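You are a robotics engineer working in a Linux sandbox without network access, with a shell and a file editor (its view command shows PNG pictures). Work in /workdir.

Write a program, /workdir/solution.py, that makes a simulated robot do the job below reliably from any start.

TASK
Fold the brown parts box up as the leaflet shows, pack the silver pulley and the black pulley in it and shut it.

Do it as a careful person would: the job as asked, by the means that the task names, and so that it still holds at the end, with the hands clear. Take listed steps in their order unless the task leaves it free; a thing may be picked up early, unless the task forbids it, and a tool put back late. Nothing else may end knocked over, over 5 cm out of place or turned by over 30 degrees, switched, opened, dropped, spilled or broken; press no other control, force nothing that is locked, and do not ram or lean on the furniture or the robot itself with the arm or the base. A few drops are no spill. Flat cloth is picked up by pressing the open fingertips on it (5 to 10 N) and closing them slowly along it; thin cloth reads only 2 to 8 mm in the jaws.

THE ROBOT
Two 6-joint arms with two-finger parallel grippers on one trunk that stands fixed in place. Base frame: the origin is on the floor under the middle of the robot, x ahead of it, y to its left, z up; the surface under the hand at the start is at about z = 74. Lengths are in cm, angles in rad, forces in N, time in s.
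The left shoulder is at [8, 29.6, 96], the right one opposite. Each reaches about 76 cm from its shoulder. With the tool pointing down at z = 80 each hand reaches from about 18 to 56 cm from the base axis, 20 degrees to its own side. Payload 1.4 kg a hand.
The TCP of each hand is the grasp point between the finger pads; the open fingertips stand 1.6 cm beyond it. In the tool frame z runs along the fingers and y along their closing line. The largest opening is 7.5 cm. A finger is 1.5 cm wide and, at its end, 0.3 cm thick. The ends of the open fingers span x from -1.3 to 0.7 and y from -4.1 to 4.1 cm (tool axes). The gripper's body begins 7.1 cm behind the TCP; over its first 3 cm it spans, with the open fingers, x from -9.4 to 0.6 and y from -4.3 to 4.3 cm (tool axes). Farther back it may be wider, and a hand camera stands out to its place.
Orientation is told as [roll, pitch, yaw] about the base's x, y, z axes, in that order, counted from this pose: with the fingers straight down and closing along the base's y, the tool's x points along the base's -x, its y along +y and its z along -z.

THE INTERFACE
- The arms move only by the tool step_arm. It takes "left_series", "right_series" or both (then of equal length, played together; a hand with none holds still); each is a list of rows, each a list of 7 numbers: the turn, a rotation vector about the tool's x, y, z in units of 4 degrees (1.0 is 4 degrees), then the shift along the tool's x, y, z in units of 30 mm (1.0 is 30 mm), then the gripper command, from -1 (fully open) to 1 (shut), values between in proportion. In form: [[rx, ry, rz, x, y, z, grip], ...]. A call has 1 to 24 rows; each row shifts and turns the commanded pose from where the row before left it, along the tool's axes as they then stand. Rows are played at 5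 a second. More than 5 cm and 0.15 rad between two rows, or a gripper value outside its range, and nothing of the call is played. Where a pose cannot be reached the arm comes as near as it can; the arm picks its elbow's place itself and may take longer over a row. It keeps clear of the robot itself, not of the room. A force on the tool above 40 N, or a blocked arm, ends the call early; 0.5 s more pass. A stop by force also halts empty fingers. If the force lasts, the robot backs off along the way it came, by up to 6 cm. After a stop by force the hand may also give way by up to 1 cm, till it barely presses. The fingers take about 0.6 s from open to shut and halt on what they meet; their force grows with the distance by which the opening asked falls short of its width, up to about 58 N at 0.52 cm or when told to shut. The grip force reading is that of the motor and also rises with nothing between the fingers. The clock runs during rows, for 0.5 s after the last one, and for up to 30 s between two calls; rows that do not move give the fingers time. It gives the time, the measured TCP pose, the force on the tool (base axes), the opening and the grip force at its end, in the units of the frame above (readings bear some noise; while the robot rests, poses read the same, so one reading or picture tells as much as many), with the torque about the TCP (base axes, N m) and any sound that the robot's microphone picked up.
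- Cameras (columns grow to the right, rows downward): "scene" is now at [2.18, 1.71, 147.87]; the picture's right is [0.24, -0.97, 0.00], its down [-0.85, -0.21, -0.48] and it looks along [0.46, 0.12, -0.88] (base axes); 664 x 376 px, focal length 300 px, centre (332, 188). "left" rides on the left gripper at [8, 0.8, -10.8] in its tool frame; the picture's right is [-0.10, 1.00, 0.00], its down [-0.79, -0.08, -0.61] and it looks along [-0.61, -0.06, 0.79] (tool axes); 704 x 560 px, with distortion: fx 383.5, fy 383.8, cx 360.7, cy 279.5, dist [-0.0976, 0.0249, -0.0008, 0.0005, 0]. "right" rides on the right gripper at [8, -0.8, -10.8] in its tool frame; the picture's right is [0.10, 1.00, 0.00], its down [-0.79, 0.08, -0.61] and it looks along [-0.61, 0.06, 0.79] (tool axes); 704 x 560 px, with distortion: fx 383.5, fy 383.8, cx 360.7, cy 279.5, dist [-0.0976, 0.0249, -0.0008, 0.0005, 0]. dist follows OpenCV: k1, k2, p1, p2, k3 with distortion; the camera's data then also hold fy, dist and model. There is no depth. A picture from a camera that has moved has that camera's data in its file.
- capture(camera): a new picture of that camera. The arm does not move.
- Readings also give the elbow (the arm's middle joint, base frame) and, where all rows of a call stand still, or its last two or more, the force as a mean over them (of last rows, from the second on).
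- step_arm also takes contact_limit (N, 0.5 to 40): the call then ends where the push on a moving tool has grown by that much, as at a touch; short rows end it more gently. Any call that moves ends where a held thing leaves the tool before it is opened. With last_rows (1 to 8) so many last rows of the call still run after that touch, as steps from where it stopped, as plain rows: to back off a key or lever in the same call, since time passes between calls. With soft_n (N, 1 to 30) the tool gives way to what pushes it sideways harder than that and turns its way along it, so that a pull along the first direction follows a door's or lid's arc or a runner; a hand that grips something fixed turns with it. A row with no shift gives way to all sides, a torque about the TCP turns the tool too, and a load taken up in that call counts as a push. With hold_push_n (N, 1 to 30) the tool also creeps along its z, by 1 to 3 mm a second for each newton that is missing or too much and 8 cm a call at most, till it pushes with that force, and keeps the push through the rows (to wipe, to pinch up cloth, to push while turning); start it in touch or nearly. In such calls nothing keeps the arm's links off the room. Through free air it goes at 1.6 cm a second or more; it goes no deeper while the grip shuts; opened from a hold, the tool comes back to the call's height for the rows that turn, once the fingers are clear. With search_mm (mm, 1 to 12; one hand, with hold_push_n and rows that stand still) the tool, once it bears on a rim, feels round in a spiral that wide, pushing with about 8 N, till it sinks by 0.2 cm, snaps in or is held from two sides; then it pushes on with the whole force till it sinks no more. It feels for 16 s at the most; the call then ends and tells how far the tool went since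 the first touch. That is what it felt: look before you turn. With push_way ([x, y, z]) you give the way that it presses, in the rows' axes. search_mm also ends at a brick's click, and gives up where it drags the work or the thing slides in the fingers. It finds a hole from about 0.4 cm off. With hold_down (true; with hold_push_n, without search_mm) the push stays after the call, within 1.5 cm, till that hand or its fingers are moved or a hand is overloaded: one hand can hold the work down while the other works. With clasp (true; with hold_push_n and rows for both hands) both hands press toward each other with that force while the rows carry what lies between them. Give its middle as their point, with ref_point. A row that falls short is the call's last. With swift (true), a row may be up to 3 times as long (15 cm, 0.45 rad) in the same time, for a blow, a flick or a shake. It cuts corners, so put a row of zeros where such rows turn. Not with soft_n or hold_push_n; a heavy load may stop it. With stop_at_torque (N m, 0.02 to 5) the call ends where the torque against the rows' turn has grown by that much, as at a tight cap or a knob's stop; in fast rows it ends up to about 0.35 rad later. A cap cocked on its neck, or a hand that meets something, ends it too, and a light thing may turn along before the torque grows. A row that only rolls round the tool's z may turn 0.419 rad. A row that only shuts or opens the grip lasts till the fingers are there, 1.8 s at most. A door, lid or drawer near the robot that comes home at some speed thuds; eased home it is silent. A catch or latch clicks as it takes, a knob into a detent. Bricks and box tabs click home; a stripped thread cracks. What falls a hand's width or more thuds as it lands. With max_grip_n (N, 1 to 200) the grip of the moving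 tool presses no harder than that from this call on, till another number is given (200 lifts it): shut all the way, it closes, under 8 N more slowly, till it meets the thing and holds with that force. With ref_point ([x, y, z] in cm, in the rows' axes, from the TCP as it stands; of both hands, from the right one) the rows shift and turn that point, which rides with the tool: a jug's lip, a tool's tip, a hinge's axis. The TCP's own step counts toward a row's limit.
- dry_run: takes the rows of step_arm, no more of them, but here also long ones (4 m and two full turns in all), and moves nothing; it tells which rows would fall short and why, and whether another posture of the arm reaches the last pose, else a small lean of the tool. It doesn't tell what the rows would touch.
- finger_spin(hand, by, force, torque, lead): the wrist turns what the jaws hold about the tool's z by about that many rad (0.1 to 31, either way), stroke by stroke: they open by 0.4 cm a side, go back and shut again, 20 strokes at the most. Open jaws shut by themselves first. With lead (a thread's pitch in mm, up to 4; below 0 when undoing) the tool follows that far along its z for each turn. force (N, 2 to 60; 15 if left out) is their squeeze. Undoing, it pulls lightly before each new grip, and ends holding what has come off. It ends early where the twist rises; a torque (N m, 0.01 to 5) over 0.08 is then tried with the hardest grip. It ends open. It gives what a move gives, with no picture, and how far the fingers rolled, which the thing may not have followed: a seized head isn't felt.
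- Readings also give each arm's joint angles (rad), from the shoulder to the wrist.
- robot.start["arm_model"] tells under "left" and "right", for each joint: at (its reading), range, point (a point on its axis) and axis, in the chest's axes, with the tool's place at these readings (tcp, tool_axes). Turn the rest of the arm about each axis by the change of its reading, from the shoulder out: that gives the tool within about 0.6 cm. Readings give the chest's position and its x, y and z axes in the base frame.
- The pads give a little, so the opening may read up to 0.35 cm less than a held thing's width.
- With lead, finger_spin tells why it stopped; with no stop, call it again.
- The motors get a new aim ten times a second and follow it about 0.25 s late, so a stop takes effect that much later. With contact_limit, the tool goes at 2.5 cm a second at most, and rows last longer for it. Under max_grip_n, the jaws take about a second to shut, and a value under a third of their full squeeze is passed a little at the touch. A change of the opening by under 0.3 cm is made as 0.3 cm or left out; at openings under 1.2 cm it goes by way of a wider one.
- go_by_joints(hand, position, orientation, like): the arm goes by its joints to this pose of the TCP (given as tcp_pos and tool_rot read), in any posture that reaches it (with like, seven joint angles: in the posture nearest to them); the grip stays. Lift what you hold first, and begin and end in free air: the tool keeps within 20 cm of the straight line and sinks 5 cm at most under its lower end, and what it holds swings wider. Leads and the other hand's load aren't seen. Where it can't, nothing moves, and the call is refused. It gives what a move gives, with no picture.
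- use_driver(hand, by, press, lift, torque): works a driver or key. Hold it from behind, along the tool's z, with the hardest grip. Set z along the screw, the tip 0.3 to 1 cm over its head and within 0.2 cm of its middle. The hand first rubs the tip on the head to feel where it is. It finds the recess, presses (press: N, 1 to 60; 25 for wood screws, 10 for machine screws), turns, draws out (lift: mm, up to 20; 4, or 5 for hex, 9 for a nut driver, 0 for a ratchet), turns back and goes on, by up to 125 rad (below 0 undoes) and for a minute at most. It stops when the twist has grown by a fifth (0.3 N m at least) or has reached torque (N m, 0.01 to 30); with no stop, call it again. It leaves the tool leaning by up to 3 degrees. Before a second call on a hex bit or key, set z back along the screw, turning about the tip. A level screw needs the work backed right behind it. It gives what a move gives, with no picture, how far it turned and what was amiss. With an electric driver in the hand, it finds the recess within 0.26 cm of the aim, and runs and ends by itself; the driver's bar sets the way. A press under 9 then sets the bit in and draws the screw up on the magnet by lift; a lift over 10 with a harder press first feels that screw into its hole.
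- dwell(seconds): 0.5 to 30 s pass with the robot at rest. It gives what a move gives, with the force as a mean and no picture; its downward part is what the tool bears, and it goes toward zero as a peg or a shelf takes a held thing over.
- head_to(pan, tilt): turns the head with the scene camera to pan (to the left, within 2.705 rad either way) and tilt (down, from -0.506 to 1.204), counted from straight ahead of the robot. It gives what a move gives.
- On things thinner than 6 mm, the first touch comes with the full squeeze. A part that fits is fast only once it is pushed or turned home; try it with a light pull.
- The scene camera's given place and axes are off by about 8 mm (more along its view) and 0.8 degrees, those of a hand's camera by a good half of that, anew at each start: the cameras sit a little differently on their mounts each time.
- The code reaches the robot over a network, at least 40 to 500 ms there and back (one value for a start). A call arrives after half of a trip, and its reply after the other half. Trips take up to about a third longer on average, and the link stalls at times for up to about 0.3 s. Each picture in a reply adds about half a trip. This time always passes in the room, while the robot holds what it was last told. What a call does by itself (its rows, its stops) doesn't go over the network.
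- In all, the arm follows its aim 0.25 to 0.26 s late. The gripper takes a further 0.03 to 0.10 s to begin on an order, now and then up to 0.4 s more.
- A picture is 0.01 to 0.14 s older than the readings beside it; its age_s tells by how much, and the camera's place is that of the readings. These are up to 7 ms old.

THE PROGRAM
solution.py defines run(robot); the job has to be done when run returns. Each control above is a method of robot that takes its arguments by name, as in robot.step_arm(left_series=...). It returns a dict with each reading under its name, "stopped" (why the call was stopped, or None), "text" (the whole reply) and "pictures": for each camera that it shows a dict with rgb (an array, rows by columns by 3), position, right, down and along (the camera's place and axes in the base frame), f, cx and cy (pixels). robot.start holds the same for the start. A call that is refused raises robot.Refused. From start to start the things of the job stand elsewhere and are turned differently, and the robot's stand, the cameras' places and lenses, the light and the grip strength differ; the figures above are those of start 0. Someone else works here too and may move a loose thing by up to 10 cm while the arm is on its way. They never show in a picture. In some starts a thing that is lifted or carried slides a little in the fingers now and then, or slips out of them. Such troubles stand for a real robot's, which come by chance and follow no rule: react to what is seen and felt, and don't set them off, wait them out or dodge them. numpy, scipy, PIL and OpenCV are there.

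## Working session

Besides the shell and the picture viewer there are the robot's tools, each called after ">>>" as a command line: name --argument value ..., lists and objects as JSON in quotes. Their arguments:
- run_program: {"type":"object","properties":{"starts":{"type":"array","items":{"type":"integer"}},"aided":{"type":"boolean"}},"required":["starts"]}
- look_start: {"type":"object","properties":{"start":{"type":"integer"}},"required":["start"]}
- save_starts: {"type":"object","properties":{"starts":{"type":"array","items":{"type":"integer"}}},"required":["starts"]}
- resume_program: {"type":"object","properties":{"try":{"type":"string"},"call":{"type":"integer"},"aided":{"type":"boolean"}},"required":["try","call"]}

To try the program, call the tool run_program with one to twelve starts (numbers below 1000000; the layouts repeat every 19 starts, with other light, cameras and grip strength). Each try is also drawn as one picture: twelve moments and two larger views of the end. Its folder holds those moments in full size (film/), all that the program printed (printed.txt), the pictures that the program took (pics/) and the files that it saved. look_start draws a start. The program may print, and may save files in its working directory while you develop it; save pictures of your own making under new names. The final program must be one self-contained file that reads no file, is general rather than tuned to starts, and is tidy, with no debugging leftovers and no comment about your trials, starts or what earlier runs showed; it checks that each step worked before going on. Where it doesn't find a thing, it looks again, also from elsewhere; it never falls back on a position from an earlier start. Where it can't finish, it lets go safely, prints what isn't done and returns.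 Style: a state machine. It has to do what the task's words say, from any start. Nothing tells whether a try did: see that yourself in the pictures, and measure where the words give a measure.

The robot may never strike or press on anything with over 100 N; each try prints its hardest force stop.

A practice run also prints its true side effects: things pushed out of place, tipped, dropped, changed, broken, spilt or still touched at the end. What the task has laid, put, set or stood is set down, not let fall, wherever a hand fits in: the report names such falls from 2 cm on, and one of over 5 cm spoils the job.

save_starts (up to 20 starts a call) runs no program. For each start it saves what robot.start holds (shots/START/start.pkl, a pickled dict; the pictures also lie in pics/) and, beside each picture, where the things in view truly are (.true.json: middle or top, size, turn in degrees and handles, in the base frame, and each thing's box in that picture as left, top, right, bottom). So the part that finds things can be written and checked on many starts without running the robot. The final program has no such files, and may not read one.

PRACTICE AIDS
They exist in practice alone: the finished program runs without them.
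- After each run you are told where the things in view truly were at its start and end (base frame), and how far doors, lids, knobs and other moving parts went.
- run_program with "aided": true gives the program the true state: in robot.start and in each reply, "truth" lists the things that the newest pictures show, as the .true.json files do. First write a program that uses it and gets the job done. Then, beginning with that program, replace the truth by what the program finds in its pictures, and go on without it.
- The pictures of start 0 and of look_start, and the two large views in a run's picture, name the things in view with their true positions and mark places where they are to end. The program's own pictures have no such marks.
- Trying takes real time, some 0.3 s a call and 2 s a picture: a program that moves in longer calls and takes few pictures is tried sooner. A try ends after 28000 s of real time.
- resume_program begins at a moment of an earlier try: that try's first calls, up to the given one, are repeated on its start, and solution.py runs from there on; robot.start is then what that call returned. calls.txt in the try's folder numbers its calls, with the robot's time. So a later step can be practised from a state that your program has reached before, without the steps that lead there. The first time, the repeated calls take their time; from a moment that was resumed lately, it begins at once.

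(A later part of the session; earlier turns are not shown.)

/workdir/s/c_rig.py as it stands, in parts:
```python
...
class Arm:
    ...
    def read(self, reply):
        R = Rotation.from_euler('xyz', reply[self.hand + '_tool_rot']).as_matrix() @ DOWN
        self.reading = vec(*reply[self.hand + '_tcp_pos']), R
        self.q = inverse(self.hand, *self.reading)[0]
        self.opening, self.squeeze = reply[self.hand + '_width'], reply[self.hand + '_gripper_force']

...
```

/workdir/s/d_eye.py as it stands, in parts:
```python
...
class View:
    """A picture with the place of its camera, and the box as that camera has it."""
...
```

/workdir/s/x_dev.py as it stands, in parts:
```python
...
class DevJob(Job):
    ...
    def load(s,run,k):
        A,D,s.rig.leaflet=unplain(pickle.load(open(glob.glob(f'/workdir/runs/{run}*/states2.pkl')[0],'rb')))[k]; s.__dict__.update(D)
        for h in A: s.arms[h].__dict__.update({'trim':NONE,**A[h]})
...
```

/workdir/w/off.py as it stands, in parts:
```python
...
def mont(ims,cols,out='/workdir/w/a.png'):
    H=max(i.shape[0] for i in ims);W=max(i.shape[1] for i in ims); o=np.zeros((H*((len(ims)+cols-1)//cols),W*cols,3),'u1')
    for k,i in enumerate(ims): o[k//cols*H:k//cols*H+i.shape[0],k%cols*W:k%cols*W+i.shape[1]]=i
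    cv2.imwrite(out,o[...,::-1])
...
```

>>> run_program --starts '[2,7,16,1,17]' --aided true

```text
start 2: the program ran to its end; ended at 10 s after 6 calls; force stops 0; side effects: none; picture: runs/123_start2/film.png
truly, at the start (base frame, cm): brown parts box middle [37.2, 2.9, 74.1], turned 18.0 degrees; silver pulley middle [39.9, -32.5, 75.3], turned 57.0 degrees; brown parts box inside top [37.1, 3.1, 74.3], turned 18.0 degrees; black pulley middle [21.5, -23.1, 75.3], turned 36.0 degrees; brown parts box left side middle [26.6, -0.4, 74.1], turned to 0.0 degrees (shut 90.0, open 0.0); brown parts box left back ear middle [23.6, 9.1, 74.1], turned to 0.0 degrees (shut 90.0, open 0.0); brown parts box back wall middle [34.1, 12.6, 74.1], turned to -0.0 degrees (shut 90.0, open 0.0); brown parts box left front ear middle [29.7, -10.2, 74.1], turned to 0.0 degrees (shut 90.0, open 0.0); brown parts box front wall middle [40.3, -6.7, 74.1], turned to -0.0 degrees (shut 90.0, open 0.0); brown parts box wall top middle [41.0, -8.9, 74.1], turned to 0.0 degrees (shut 90.0, open 0.0); brown parts box left lid wing middle [21.4, 18.9, 74.1], turned to 0.0 degrees (shut 90.0, open 0.0); brown parts box inner wall middle [41.7, -11.0, 74.1], turned to 0.0 degrees (shut 90.0, open 0.0); brown parts box lid middle [31.2, 21.7, 74.1], turned to 0.0 degrees (shut 90.0, open 0.0); brown parts box right side middle [47.8, 6.3, 74.1], turned to 0.0 degrees (shut 90.0, open 0.0); brown parts box right back ear middle [44.7, 15.9, 74.1], turned to 0.0 degrees (shut 90.0, open 0.0); brown parts box right front ear middle [50.9, -3.4, 74.1], turned to 0.0 degrees (shut 90.0, open 0.0)
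truly, at the end (base frame, cm): brown parts box middle [37.2, 2.9, 74.1], turned 18.0 degrees; silver pulley middle [39.9, -32.5, 75.3], turned 57.0 degrees; brown parts box inside top [37.1, 3.1, 74.3], turned 18.0 degrees; black pulley middle [21.5, -23.1, 75.3], turned 36.0 degrees; brown parts box lid flap middle [28.4, 30.5, 74.1], turned to 0.0 degrees (shut 90.0, open 0.0); brown parts box lid middle [31.2, 21.7, 74.1], turned to 0.0 degrees (shut 90.0, open 0.0); brown parts box right lid wing middle [40.8, 25.1, 74.1], turned to 0.0 degrees (shut 90.0, open 0.0); brown parts box left lid wing middle [21.4, 18.9, 74.1], turned to 0.0 degrees (shut 90.0, open 0.0); brown parts box back wall middle [34.1, 12.6, 74.1], turned to -0.0 degrees (shut 90.0, open 0.0); brown parts box right back ear middle [44.7, 15.9, 74.1], turned to 0.0 degrees (shut 90.0, open 0.0); brown parts box left front ear middle [29.7, -10.2, 74.1], turned to 0.0 degrees (shut 90.0, open 0.0); brown parts box left back ear middle [23.6, 9.1, 74.1], turned to 0.0 degrees (shut 90.0, open 0.0); brown parts box inner wall middle [41.7, -11.0, 74.1], turned to 0.0 degrees (shut 90.0, open 0.0); brown parts box wall top middle [41.0, -8.9, 74.1], turned to 0.0 degrees (shut 90.0, open 0.0)
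truly, parts that move: brown parts box left side turns from 90 (shut) to 0 (open) degrees: 0 at the start, 0 to 0 on the way, 0 at the end; brown parts box left back ear turns from 90 (shut) to 0 (open) degrees: 0 at the start, 0 to 0 on the way, 0 at the end; brown parts box back wall turns from 90 (shut) to 0 (open) degrees: -0 at the start, -0 to -0 on the way, -0 at the end; brown parts box left front ear turns from 90 (shut) to 0 (open) degrees: 0 at the start, 0 to 0 on the way, 0 at the end; brown parts box front wall turns from 90 (shut) to 0 (open) degrees: -0 at the start, -0 to -0 on the way, -0 at the end; brown parts box wall top turns from 90 (shut) to 0 (open) degrees: 0 at the start, 0 to 0 on the way, 0 at the end; brown parts box left lid wing turns from 90 (shut) to 0 (open) degrees: 0 at the start, 0 to 0 on the way, 0 at the end; brown parts box inner wall turns from 90 (shut) to 0 (open) degrees: 0 at the start, 0 to 0 on the way, 0 at the end
 [  2.76   0.75 148.25]

start 7: the program ran to its end; ended at 8 s after 6 calls; force stops 0; side effects: none; picture: runs/123_start7/film.png
truly, at the start (base frame, cm): brown parts box middle [42.1, 16.7, 74.1], turned 5.0 degrees; silver pulley middle [63.1, -7.9, 75.3], turned -171.0 degrees; brown parts box inside top [42.1, 16.8, 74.3], turned 5.0 degrees; black pulley middle [42.4, -9.2, 75.3], turned -85.0 degrees; brown parts box left back ear middle [30.3, 25.7, 74.1], turned to 0.0 degrees (shut 90.0, open 0.0); brown parts box left side middle [31.1, 15.7, 74.1], turned to 0.0 degrees (shut 90.0, open 0.0); brown parts box back wall middle [41.3, 26.8, 74.1], turned to -0.0 degrees (shut 90.0, open 0.0); brown parts box left lid wing middle [30.3, 35.7, 74.1], turned to 0.0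 degrees (shut 90.0, open 0.0); brown parts box lid middle [40.5, 36.3, 74.1], turned to 0.0 degrees (shut 90.0, open 0.0); brown parts box left front ear middle [32.0, 5.5, 74.1], turned to 0.0 degrees (shut 90.0, open 0.0); brown parts box front wall middle [43.0, 6.6, 74.1], turned to -0.0 degrees (shut 90.0, open 0.0); brown parts box right back ear middle [52.3, 27.6, 74.1], turned to 0.0 degrees (shut 90.0, open 0.0); brown parts box wall top middle [43.2, 4.3, 74.1], turned to 0.0 degrees (shut 90.0, open 0.0); brown parts box right side middle [53.2, 17.6, 74.1], turned to 0.0 degrees (shut 90.0, open 0.0); brown parts box inner wall middle [43.4, 2.1, 74.1], turned to 0.0 degrees (shut 90.0, open 0.0); brown parts box right lid wing middle [50.6, 37.4, 74.1], turned to 0.0 degrees (shut 90.0, open 0.0)
truly, at the end (base frame, cm): brown parts box middle [42.1, 16.7, 74.1], turned 5.0 degrees; silver pulley middle [63.1, -7.9, 75.3], turned -171.0 degrees; brown parts box inside top [42.1, 16.8, 74.3], turned 5.0 degrees; black pulley middle [42.4, -9.2, 75.3], turned -85.0 degrees; brown parts box left lid wing middle [30.3, 35.7, 74.1], turned to 0.0 degrees (shut 90.0, open 0.0); brown parts box lid flap middle [39.7, 45.5, 74.1], turned to 0.0 degrees (shut 90.0, open 0.0); brown parts box lid middle [40.5, 36.3, 74.1], turned to 0.0 degrees (shut 90.0, open 0.0); brown parts box left back ear middle [30.3, 25.7, 74.1], turned to 0.0 degrees (shut 90.0, open 0.0); brown parts box back wall middle [41.3, 26.8, 74.1], turned to -0.0 degrees (shut 90.0, open 0.0); brown parts box right lid wing middle [50.6, 37.4, 74.1], turned to 0.0 degrees (shut 90.0, open 0.0); brown parts box left side middle [31.1, 15.7, 74.1], turned to 0.0 degrees (shut 90.0, open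 0.0); brown parts box right back ear middle [52.3, 27.6, 74.1], turned to 0.0 degrees (shut 90.0, open 0.0); brown parts box right side middle [53.2, 17.6, 74.1], turned to 0.0 degrees (shut 90.0, open 0.0)
truly, parts that move: brown parts box left back ear turns from 90 (shut) to 0 (open) degrees: 0 at the start, 0 to 0 on the way, 0 at the end; brown parts box left side turns from 90 (shut) to 0 (open) degrees: 0 at the start, 0 to 0 on the way, 0 at the end; brown parts box back wall turns from 90 (shut) to 0 (open) degrees: -0 at the start, -0 to -0 on the way, -0 at the end; brown parts box left lid wing turns from 90 (shut) to 0 (open) degrees: 0 at the start, 0 to 0 on the way, 0 at the end; brown parts box lid turns from 90 (shut) to 0 (open) degrees: 0 at the start, 0 to 0 on the way, 0 at the end; brown parts box left front ear turns from 90 (shut) to 0 (open) degrees: 0 at the start, 0 to 0 on the way, 0 at the end; brown parts box front wall turns from 90 (shut) to 0 (open) degrees: -0 at the start, -0 to -0 on the way, -0 at the end; brown parts box right back ear turns from 90 (shut) to 0 (open) degrees: 0 at the start, 0 to 0 on the way, 0 at the end
 [  2.75   0.74 148.25]

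start 16: the program ran to its end; ended at 9 s after 6 calls; force stops 0; side effects: none; picture: runs/123_start16/film.png
truly, at the start (base frame, cm): brown parts box middle [35.3, 11.9, 74.1], turned 6.0 degrees; silver pulley middle [28.3, -24.5, 75.3], turned 57.0 degrees; brown parts box inside top [35.3, 12.1, 74.3], turned 6.0 degrees; black pulley middle [30.3, -12.4, 75.3], turned -161.0 degrees; brown parts box back wall middle [34.3, 22.0, 74.1], turned to -0.0 degrees (shut 90.0, open 0.0); brown parts box right back ear middle [45.3, 23.0, 74.1], turned to 0.0 degrees (shut 90.0, open 0.0); brown parts box right side middle [46.4, 13.0, 74.1], turned to 0.0 degrees (shut 90.0, open 0.0); brown parts box lid middle [33.3, 31.5, 74.1], turned to 0.0 degrees (shut 90.0, open 0.0); brown parts box right lid wing middle [43.4, 32.8, 74.1], turned to 0.0 degrees (shut 90.0, open 0.0); brown parts box left back ear middle [23.3, 20.8, 74.1], turned to 0.0 degrees (shut 90.0, open 0.0); brown parts box left side middle [24.2, 10.8, 74.1], turned to 0.0 degrees (shut 90.0, open 0.0); brown parts box front wall middle [36.3, 1.8, 74.1], turned to -0.0 degrees (shut 90.0, open 0.0); brown parts box inner wall middle [36.8, -2.7, 74.1], turned to 0.0 degrees (shut 90.0, open 0.0); brown parts box left lid wing middle [23.2, 30.7, 74.1], turned to 0.0 degrees (shut 90.0, open 0.0); brown parts box right front ear middle [47.4, 2.8, 74.1], turned to 0.0 degrees (shut 90.0, open 0.0); brown parts box wall top middle [36.6, -0.5, 74.1], turned to 0.0 degrees (shut 90.0, open 0.0)
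truly, at the end (base frame, cm): brown parts box middle [35.3, 11.9, 74.1], turned 6.0 degrees; silver pulley middle [28.3, -24.5, 75.3], turned 57.0 degrees; brown parts box inside top [35.3, 12.1, 74.3], turned 6.0 degrees; black pulley middle [30.3, -12.4, 75.3], turned -161.0 degrees; brown parts box lid flap middle [32.4, 40.6, 74.1], turned to 0.0 degrees (shut 90.0, open 0.0); brown parts box lid middle [33.3, 31.5, 74.1], turned to 0.0 degrees (shut 90.0, open 0.0); brown parts box left lid wing middle [23.2, 30.7, 74.1], turned to 0.0 degrees (shut 90.0, open 0.0); brown parts box right lid wing middle [43.4, 32.8, 74.1], turned to 0.0 degrees (shut 90.0, open 0.0); brown parts box back wall middle [34.3, 22.0, 74.1], turned to -0.0 degrees (shut 90.0, open 0.0); brown parts box left back ear middle [23.3, 20.8, 74.1], turned to 0.0 degrees (shut 90.0, open 0.0); brown parts box right back ear middle [45.3, 23.0, 74.1], turned to 0.0 degrees (shut 90.0, open 0.0); brown parts box left side middle [24.2, 10.8, 74.1], turned to 0.0 degrees (shut 90.0, open 0.0); brown parts box right side middle [46.4, 13.0, 74.1], turned to 0.0 degrees (shut 90.0, open 0.0)
truly, parts that move: brown parts box back wall turns from 90 (shut) to 0 (open) degrees: -0 at the start, -0 to -0 on the way, -0 at the end; brown parts box right back ear turns from 90 (shut) to 0 (open) degrees: 0 at the start, 0 to 0 on the way, 0 at the end; brown parts box right side turns from 90 (shut) to 0 (open) degrees: 0 at the start, 0 to 0 on the way, 0 at the end; brown parts box lid turns from 90 (shut) to 0 (open) degrees: 0 at the start, 0 to 0 on the way, 0 at the end; brown parts box right lid wing turns from 90 (shut) to 0 (open) degrees: 0 at the start, 0 to 0 on the way, 0 at the end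; brown parts box left back ear turns from 90 (shut) to 0 (open) degrees: 0 at the start, 0 to 0 on the way, 0 at the end; brown parts box left side turns from 90 (shut) to 0 (open) degrees: 0 at the start, 0 to 0 on the way, 0 at the end; brown parts box front wall turns from 90 (shut) to 0 (open) degrees: -0 at the start, -0 to -0 on the way, -0 at the end
 [  2.75   0.73 148.25]

start 1: the program ran to its end; ended at 8 s after 6 calls; force stops 0; side effects: none; picture: runs/123_start1/film.png
truly, at the start (base frame, cm): brown parts box middle [31.8, 11.0, 74.1], turned 36.0 degrees; silver pulley middle [39.4, -11.3, 75.3], turned 12.0 degrees; brown parts box inside top [31.7, 11.2, 74.3], turned 36.0 degrees; black pulley middle [25.5, -6.8, 75.3], turned -107.0 degrees; brown parts box right back ear middle [34.9, 25.7, 74.1], turned to 0.0 degrees (shut 90.0, open 0.0); brown parts box right side middle [40.8, 17.5, 74.1], turned to 0.0 degrees (shut 90.0, open 0.0); brown parts box back wall middle [25.8, 19.3, 74.1], turned to -0.0 degrees (shut 90.0, open 0.0); brown parts box right lid wing middle [28.3, 33.2, 74.1], turned to 0.0 degrees (shut 90.0, open 0.0); brown parts box lid middle [20.2, 27.0, 74.1], turned to -0.0 degrees (shut 90.0, open 0.0); brown parts box right front ear middle [46.8, 9.2, 74.1], turned to 0.0 degrees (shut 90.0, open 0.0); brown parts box front wall middle [37.7, 2.8, 74.1], turned to -0.0 degrees (shut 90.0, open 0.0); brown parts box left side middle [22.8, 4.5, 74.1], turned to 0.0 degrees (shut 90.0, open 0.0); brown parts box wall top middle [39.0, 1.0, 74.1], turned to -0.0 degrees (shut 90.0, open 0.0); leaflet middle [61.4, 19.2, 87.3], turned -91.0 degrees; brown parts box inner wall middle [40.4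, -0.8, 74.1], turned to 0.0 degrees (shut 90.0, open 0.0); brown parts box left front ear middle [28.8, -3.8, 74.1], turned to 0.0 degrees (shut 90.0, open 0.0)
truly, at the end (base frame, cm): brown parts box middle [31.8, 11.0, 74.1], turned 36.0 degrees; silver pulley middle [39.4, -11.3, 75.3], turned 12.0 degrees; brown parts box inside top [31.7, 11.2, 74.3], turned 36.0 degrees; black pulley middle [25.5, -6.8, 75.3], turned -107.0 degrees; brown parts box right lid wing middle [28.3, 33.2, 74.1], turned to 0.0 degrees (shut 90.0, open 0.0); brown parts box lid flap middle [14.9, 34.5, 74.1], turned to 0.0 degrees (shut 90.0, open 0.0); brown parts box right back ear middle [34.9, 25.7, 74.1], turned to 0.0 degrees (shut 90.0, open 0.0); brown parts box lid middle [20.2, 27.0, 74.1], turned to -0.0 degrees (shut 90.0, open 0.0); brown parts box back wall middle [25.8, 19.3, 74.1], turned to -0.0 degrees (shut 90.0, open 0.0); brown parts box right side middle [40.8, 17.5, 74.1], turned to 0.0 degrees (shut 90.0, open 0.0); leaflet middle [61.4, 19.2, 87.3], turned -91.0 degrees
truly, parts that move: brown parts box right back ear turns from 90 (shut) to 0 (open) degrees: 0 at the start, 0 to 0 on the way, 0 at the end; brown parts box right side turns from 90 (shut) to 0 (open) degrees: 0 at the start, 0 to 0 on the way, 0 at the end; brown parts box back wall turns from 90 (shut) to 0 (open) degrees: -0 at the start, -0 to -0 on the way, -0 at the end; brown parts box right lid wing turns from 90 (shut) to 0 (open) degrees: 0 at the start, 0 to 0 on the way, 0 at the end; brown parts box lid turns from 90 (shut) to 0 (open) degrees: -0 at the start, -0 to -0 on the way, -0 at the end; brown parts box right front ear turns from 90 (shut) to 0 (open) degrees: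 0 at the start, 0 to 0 on the way, 0 at the end; brown parts box front wall turns from 90 (shut) to 0 (open) degrees: -0 at the start, -0 to -0 on the way, -0 at the end; brown parts box left side turns from 90 (shut) to 0 (open) degrees: 0 at the start, 0 to 0 on the way, 0 at the end
 [  2.75   0.73 148.25]

start 17: the program ran to its end; ended at 7 s after 6 calls; force stops 0; side effects: none; picture: runs/123_start17/film.png
truly, at the start (base frame, cm): brown parts box middle [50.0, 20.9, 74.1], turned 29.0 degrees; silver pulley middle [35.3, -3.9, 75.3], turned -122.0 degrees; brown parts box inside top [49.9, 21.0, 74.3], turned 29.0 degrees; black pulley middle [51.8, -5.8, 75.3], turned 116.0 degrees; brown parts box left back ear middle [35.5, 24.3, 74.1], turned to 0.0 degrees (shut 90.0, open 0.0); brown parts box left lid wing middle [31.4, 33.4, 74.1], turned to 0.0 degrees (shut 90.0, open 0.0); brown parts box left side middle [40.3, 15.5, 74.1], turned to 0.0 degrees (shut 90.0, open 0.0); brown parts box back wall middle [45.1, 29.7, 74.1], turned to -0.0 degrees (shut 90.0, open 0.0); brown parts box lid middle [40.4, 38.1, 74.1], turned to 0.0 degrees (shut 90.0, open 0.0); brown parts box left front ear middle [45.3, 6.5, 74.1], turned to 0.0 degrees (shut 90.0, open 0.0); brown parts box lid flap middle [36.0, 46.1, 74.1], turned to 0.0 degrees (shut 90.0, open 0.0); brown parts box right back ear middle [54.8, 35.0, 74.1], turned to 0.0 degrees (shut 90.0, open 0.0); brown parts box front wall middle [54.9, 12.0, 74.1], turned to -0.0 degrees (shut 90.0, open 0.0); brown parts box right lid wing middle [49.2, 43.3, 74.1], turned to 0.0 degrees (shut 90.0, open 0.0); brown parts box wall top middle [56.0, 10.0, 74.1], turned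 to 0.0 degrees (shut 90.0, open 0.0); brown parts box right side middle [59.7, 26.3, 74.1], turned to 0.0 degrees (shut 90.0, open 0.0)
truly, at the end (base frame, cm): brown parts box middle [50.0, 20.9, 74.1], turned 29.0 degrees; silver pulley middle [35.3, -3.9, 75.3], turned -122.0 degrees; brown parts box inside top [49.9, 21.0, 74.3], turned 29.0 degrees; black pulley middle [51.8, -5.8, 75.3], turned 116.0 degrees; brown parts box left lid wing middle [31.4, 33.4, 74.1], turned to 0.0 degrees (shut 90.0, open 0.0); brown parts box lid flap middle [36.0, 46.1, 74.1], turned to 0.0 degrees (shut 90.0, open 0.0); brown parts box lid middle [40.4, 38.1, 74.1], turned to 0.0 degrees (shut 90.0, open 0.0); brown parts box left back ear middle [35.5, 24.3, 74.1], turned to 0.0 degrees (shut 90.0, open 0.0); brown parts box back wall middle [45.1, 29.7, 74.1], turned to -0.0 degrees (shut 90.0, open 0.0); brown parts box right lid wing middle [49.2, 43.3, 74.1], turned to 0.0 degrees (shut 90.0, open 0.0); brown parts box right back ear middle [54.8, 35.0, 74.1], turned to 0.0 degrees (shut 90.0, open 0.0); brown parts box left side middle [40.3, 15.5, 74.1], turned to 0.0 degrees (shut 90.0, open 0.0); brown parts box right side middle [59.7, 26.3, 74.1], turned to 0.0 degrees (shut 90.0, open 0.0)
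truly, parts that move: brown parts box left back ear turns from 90 (shut) to 0 (open) degrees: 0 at the start, 0 to 0 on the way, 0 at the end; brown parts box left lid wing turns from 90 (shut) to 0 (open) degrees: 0 at the start, 0 to 0 on the way, 0 at the end; brown parts box left side turns from 90 (shut) to 0 (open) degrees: 0 at the start, 0 to 0 on the way, 0 at the end; brown parts box back wall turns from 90 (shut) to 0 (open) degrees: -0 at the start, -0 to -0 on the way, -0 at the end; brown parts box lid turns from 90 (shut) to 0 (open) degrees: 0 at the start, 0 to 0 on the way, 0 at the end; brown parts box left front ear turns from 90 (shut) to 0 (open) degrees: 0 at the start, 0 to 0 on the way, 0 at the end; brown parts box lid flap turns from 90 (shut) to 0 (open) degrees: 0 at the start, 0 to 0 on the way, 0 at the end; brown parts box right back ear turns from 90 (shut) to 0 (open) degrees: 0 at the start, 0 to 0 on the way, 0 at the end
 [  2.75   0.74 148.25]
```

```bash
cd /workdir; ls runs | tail -6
```

```text
122_start6
123_start1
123_start16
123_start17
123_start2
123_start7
```

```bash
cd /workdir; cat > w/e.py <<'E'
exec(open('/workdir/w/off.py').read())
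ims=[]
for k in (2,7,16,1,17):
    d=pickle.load(open(f'runs/123_start{k}/survey.pkl','rb')); p=d['pic']; ims.append(p['rgb']); print(k,p['f'],p['cx'],p['cy'],p['rgb'].shape,[ (t['name'],t.get('centre'),t.get('size'),t.get('yaw')) for t in d['truth'] if not t['name'].startswith('brown') and 'pulley' not in t['name']])
mont(ims,2)
E
python3 w/e.py; ls -la --time-style=full-iso runs/123_start*/survey.pkl
```

```text
2 274.6 332.0 188.0 (376, 664, 3) []
7 224.9 332.0 188.0 (376, 664, 3) []
16 312.5 332.0 188.0 (376, 664, 3) []
1 239.8 332.0 188.0 (376, 664, 3) [('leaflet', [61.4, 19.2, 87.3], [42.0, 19.3, 26.5], -91.0)]
17 246.2 332.0 188.0 (376, 664, 3) []
-rw-r--r-- 1 agent agent 751396 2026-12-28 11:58:31.106098614 +0000 runs/123_start1/survey.pkl
-rw-r--r-- 1 agent agent 751889 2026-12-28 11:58:30.113595418 +0000 runs/123_start16/survey.pkl
-rw-r--r-- 1 agent agent 751889 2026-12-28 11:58:41.098074484 +0000 runs/123_start17/survey.pkl
-rw-r--r-- 1 agent agent 752143 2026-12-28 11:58:32.359750039 +0000 runs/123_start2/survey.pkl
-rw-r--r-- 1 agent agent 751889 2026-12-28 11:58:31.388734501 +0000 runs/123_start7/survey.pkl
```

View /workdir/w/a.png

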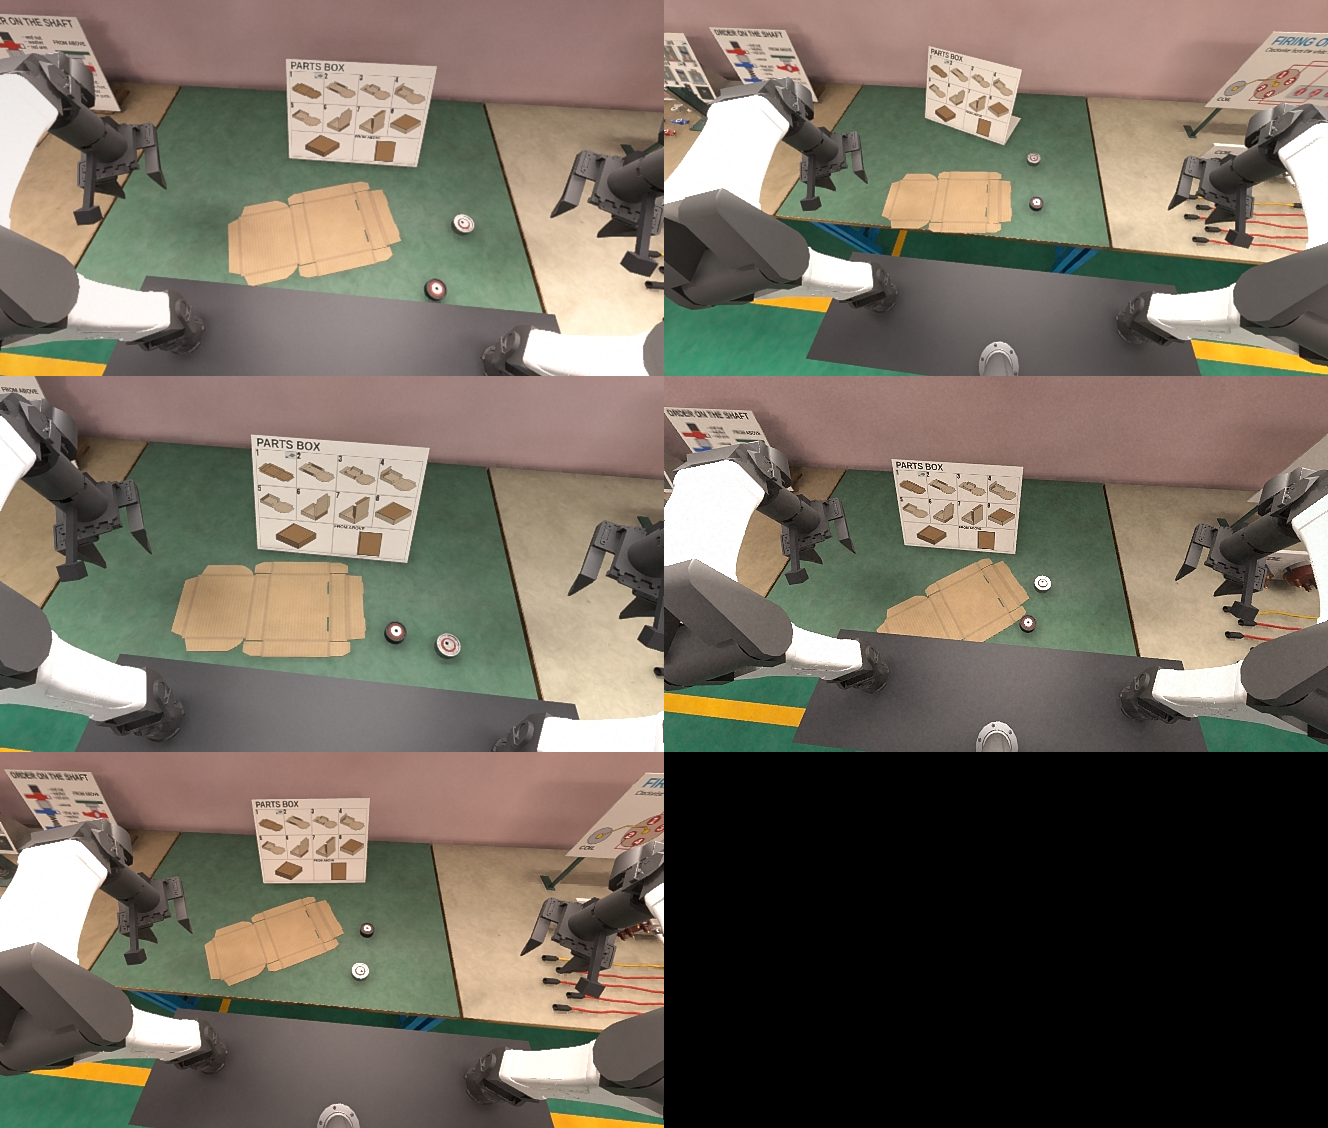

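```bash
cd /workdir; ls runs/119_start6/pics runs/122_start6/pics | head -40; grep -n capture runs/122_start6/calls.txt | tail -12
```

```text
runs/119_start6/pics:
810_scene.json
810_scene.png
816_right.json
816_right.png
817_scene.json
817_scene.png
841_right.json
841_right.png
842_scene.json
842_scene.png
848_left.json
848_left.png
849_scene.json
849_scene.png
860_scene.json
860_scene.png
861_scene.json
861_scene.png
878_scene.json
878_scene.png
891_scene.json
891_scene.png
920_scene.json
920_scene.png

runs/122_start6/pics:
849_scene.json
849_scene.png
855_left.json
855_left.png
856_scene.json
856_scene.png
868_scene.json
868_scene.png
869_scene.json
869_scene.png
872_right.json
872_right.png
883_scene.json
746:746 1912.0 s capture
768:768 1957.4 s capture
769:769 1957.8 s capture
775:775 1976.0 s capture
776:776 1976.3 s capture
788:788 2012.6 s capture
789:789 2015.9 s capture
792:792 2023.5 s capture
803:803 2045.8 s capture
805:805 2049.0 s capture
819:819 2077.7 s capture
849:849 2146.1 s capture
```

```bash
cd /workdir; cat > w/e.py <<'E'
exec(open('/workdir/w/off.py').read())
import json
ims=[]
for f in ('119_start6/pics/816_right','119_start6/pics/841_right'):
    p=json.load(open(f'runs/{f}.json')); p['rgb']=cv2.imread(f'runs/{f}.png')[...,::-1].copy(); 
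    v=View(p,None); m=np.dstack([v.card,v.mat,~v.card&~v.mat]).astype('u1')*200
    ims+= [p['rgb'],m]
mont(ims,2)
E
python3 w/e.py; cat runs/119_start6/pics/816_right.json | cut -c1-600
```

```text
{"position": [37.31, 18.5, 94.76], "right": [0.002, -0.9076, -0.4199], "down": [-0.8062, -0.2499, 0.5363], "along": [-0.5917, 0.3374, -0.7322], "f": 383.5, "cx": 360.7, "cy": 279.5, "fy": 383.8, "dist": [-0.0976, 0.0249, -0.0008, 0.0005, 0], "model": "radial", "age_s": 0.024}
```

View /workdir/w/a.png

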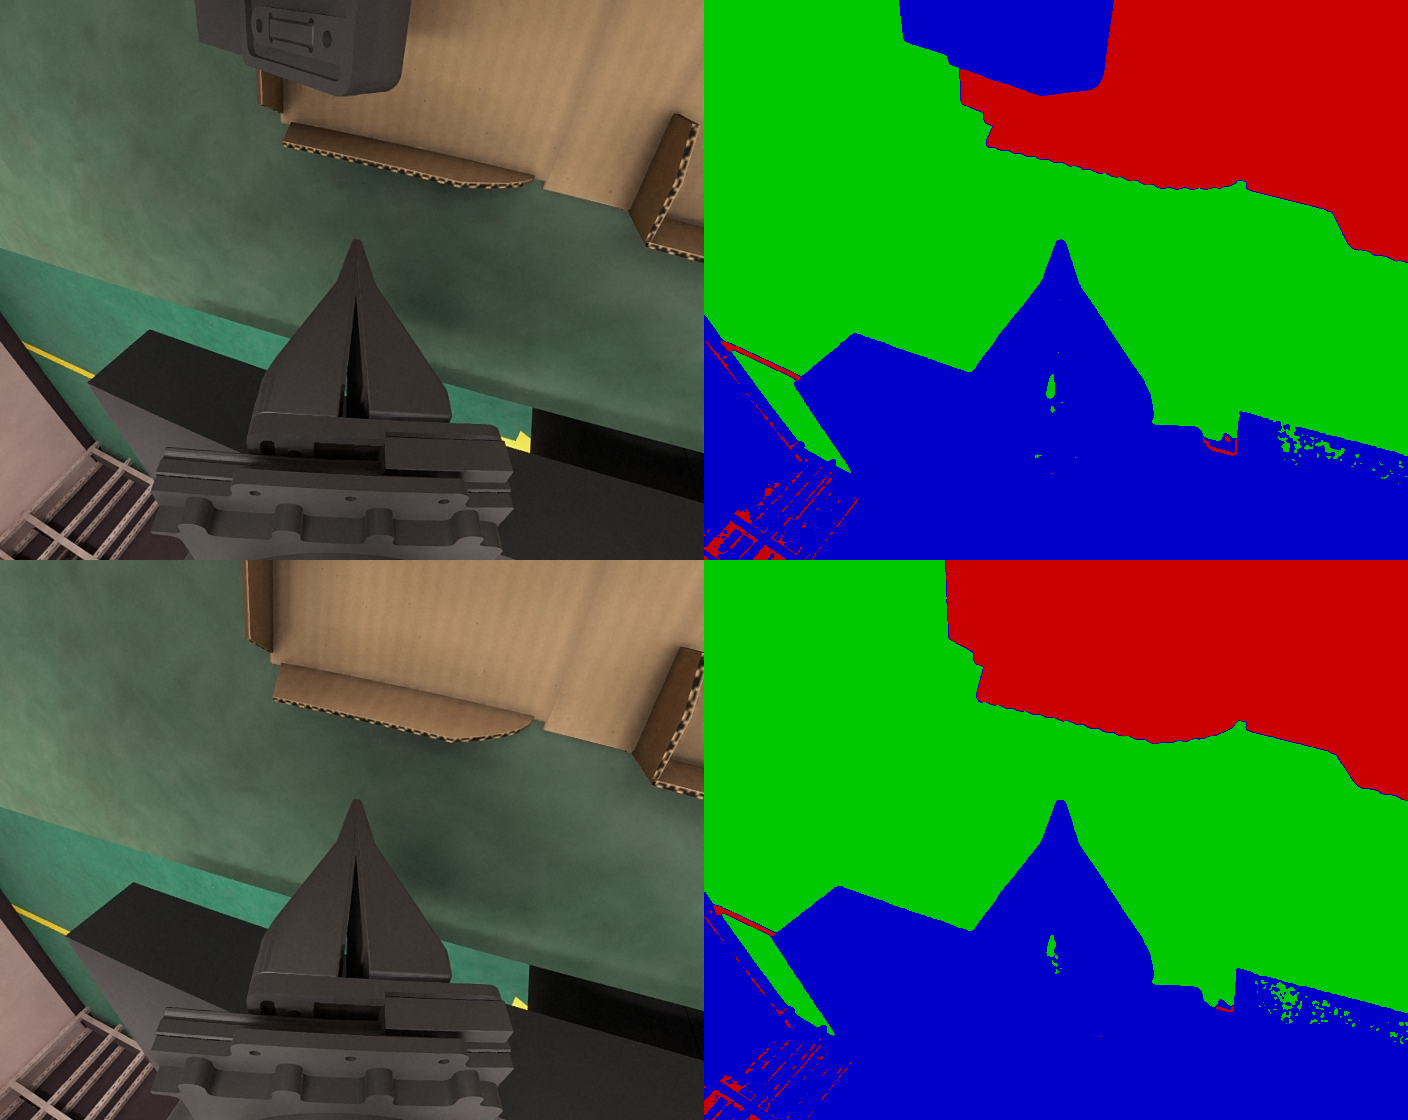

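```bash
cd /workdir; ls runs/122_start6/pics/*right.png; cat > w/e.py <<'E'
exec(open('/workdir/w/off.py').read())
import json
ims=[]
for f in sorted(glob.glob('runs/122_start6/pics/*right.png')):
    p=json.load(open(f[:-3]+'json')); p['rgb']=cv2.imread(f)[...,::-1].copy(); 
    v=View(p,None); m=np.dstack([v.card,v.mat,~v.card&~v.mat]).astype('u1')*200
    ims+= [p['rgb'][20:320,180:540],m[20:320,180:540]]
mont(ims,4)
E
python3 w/e.py
```

```text
runs/122_start6/pics/872_right.png
runs/122_start6/pics/885_right.png
```

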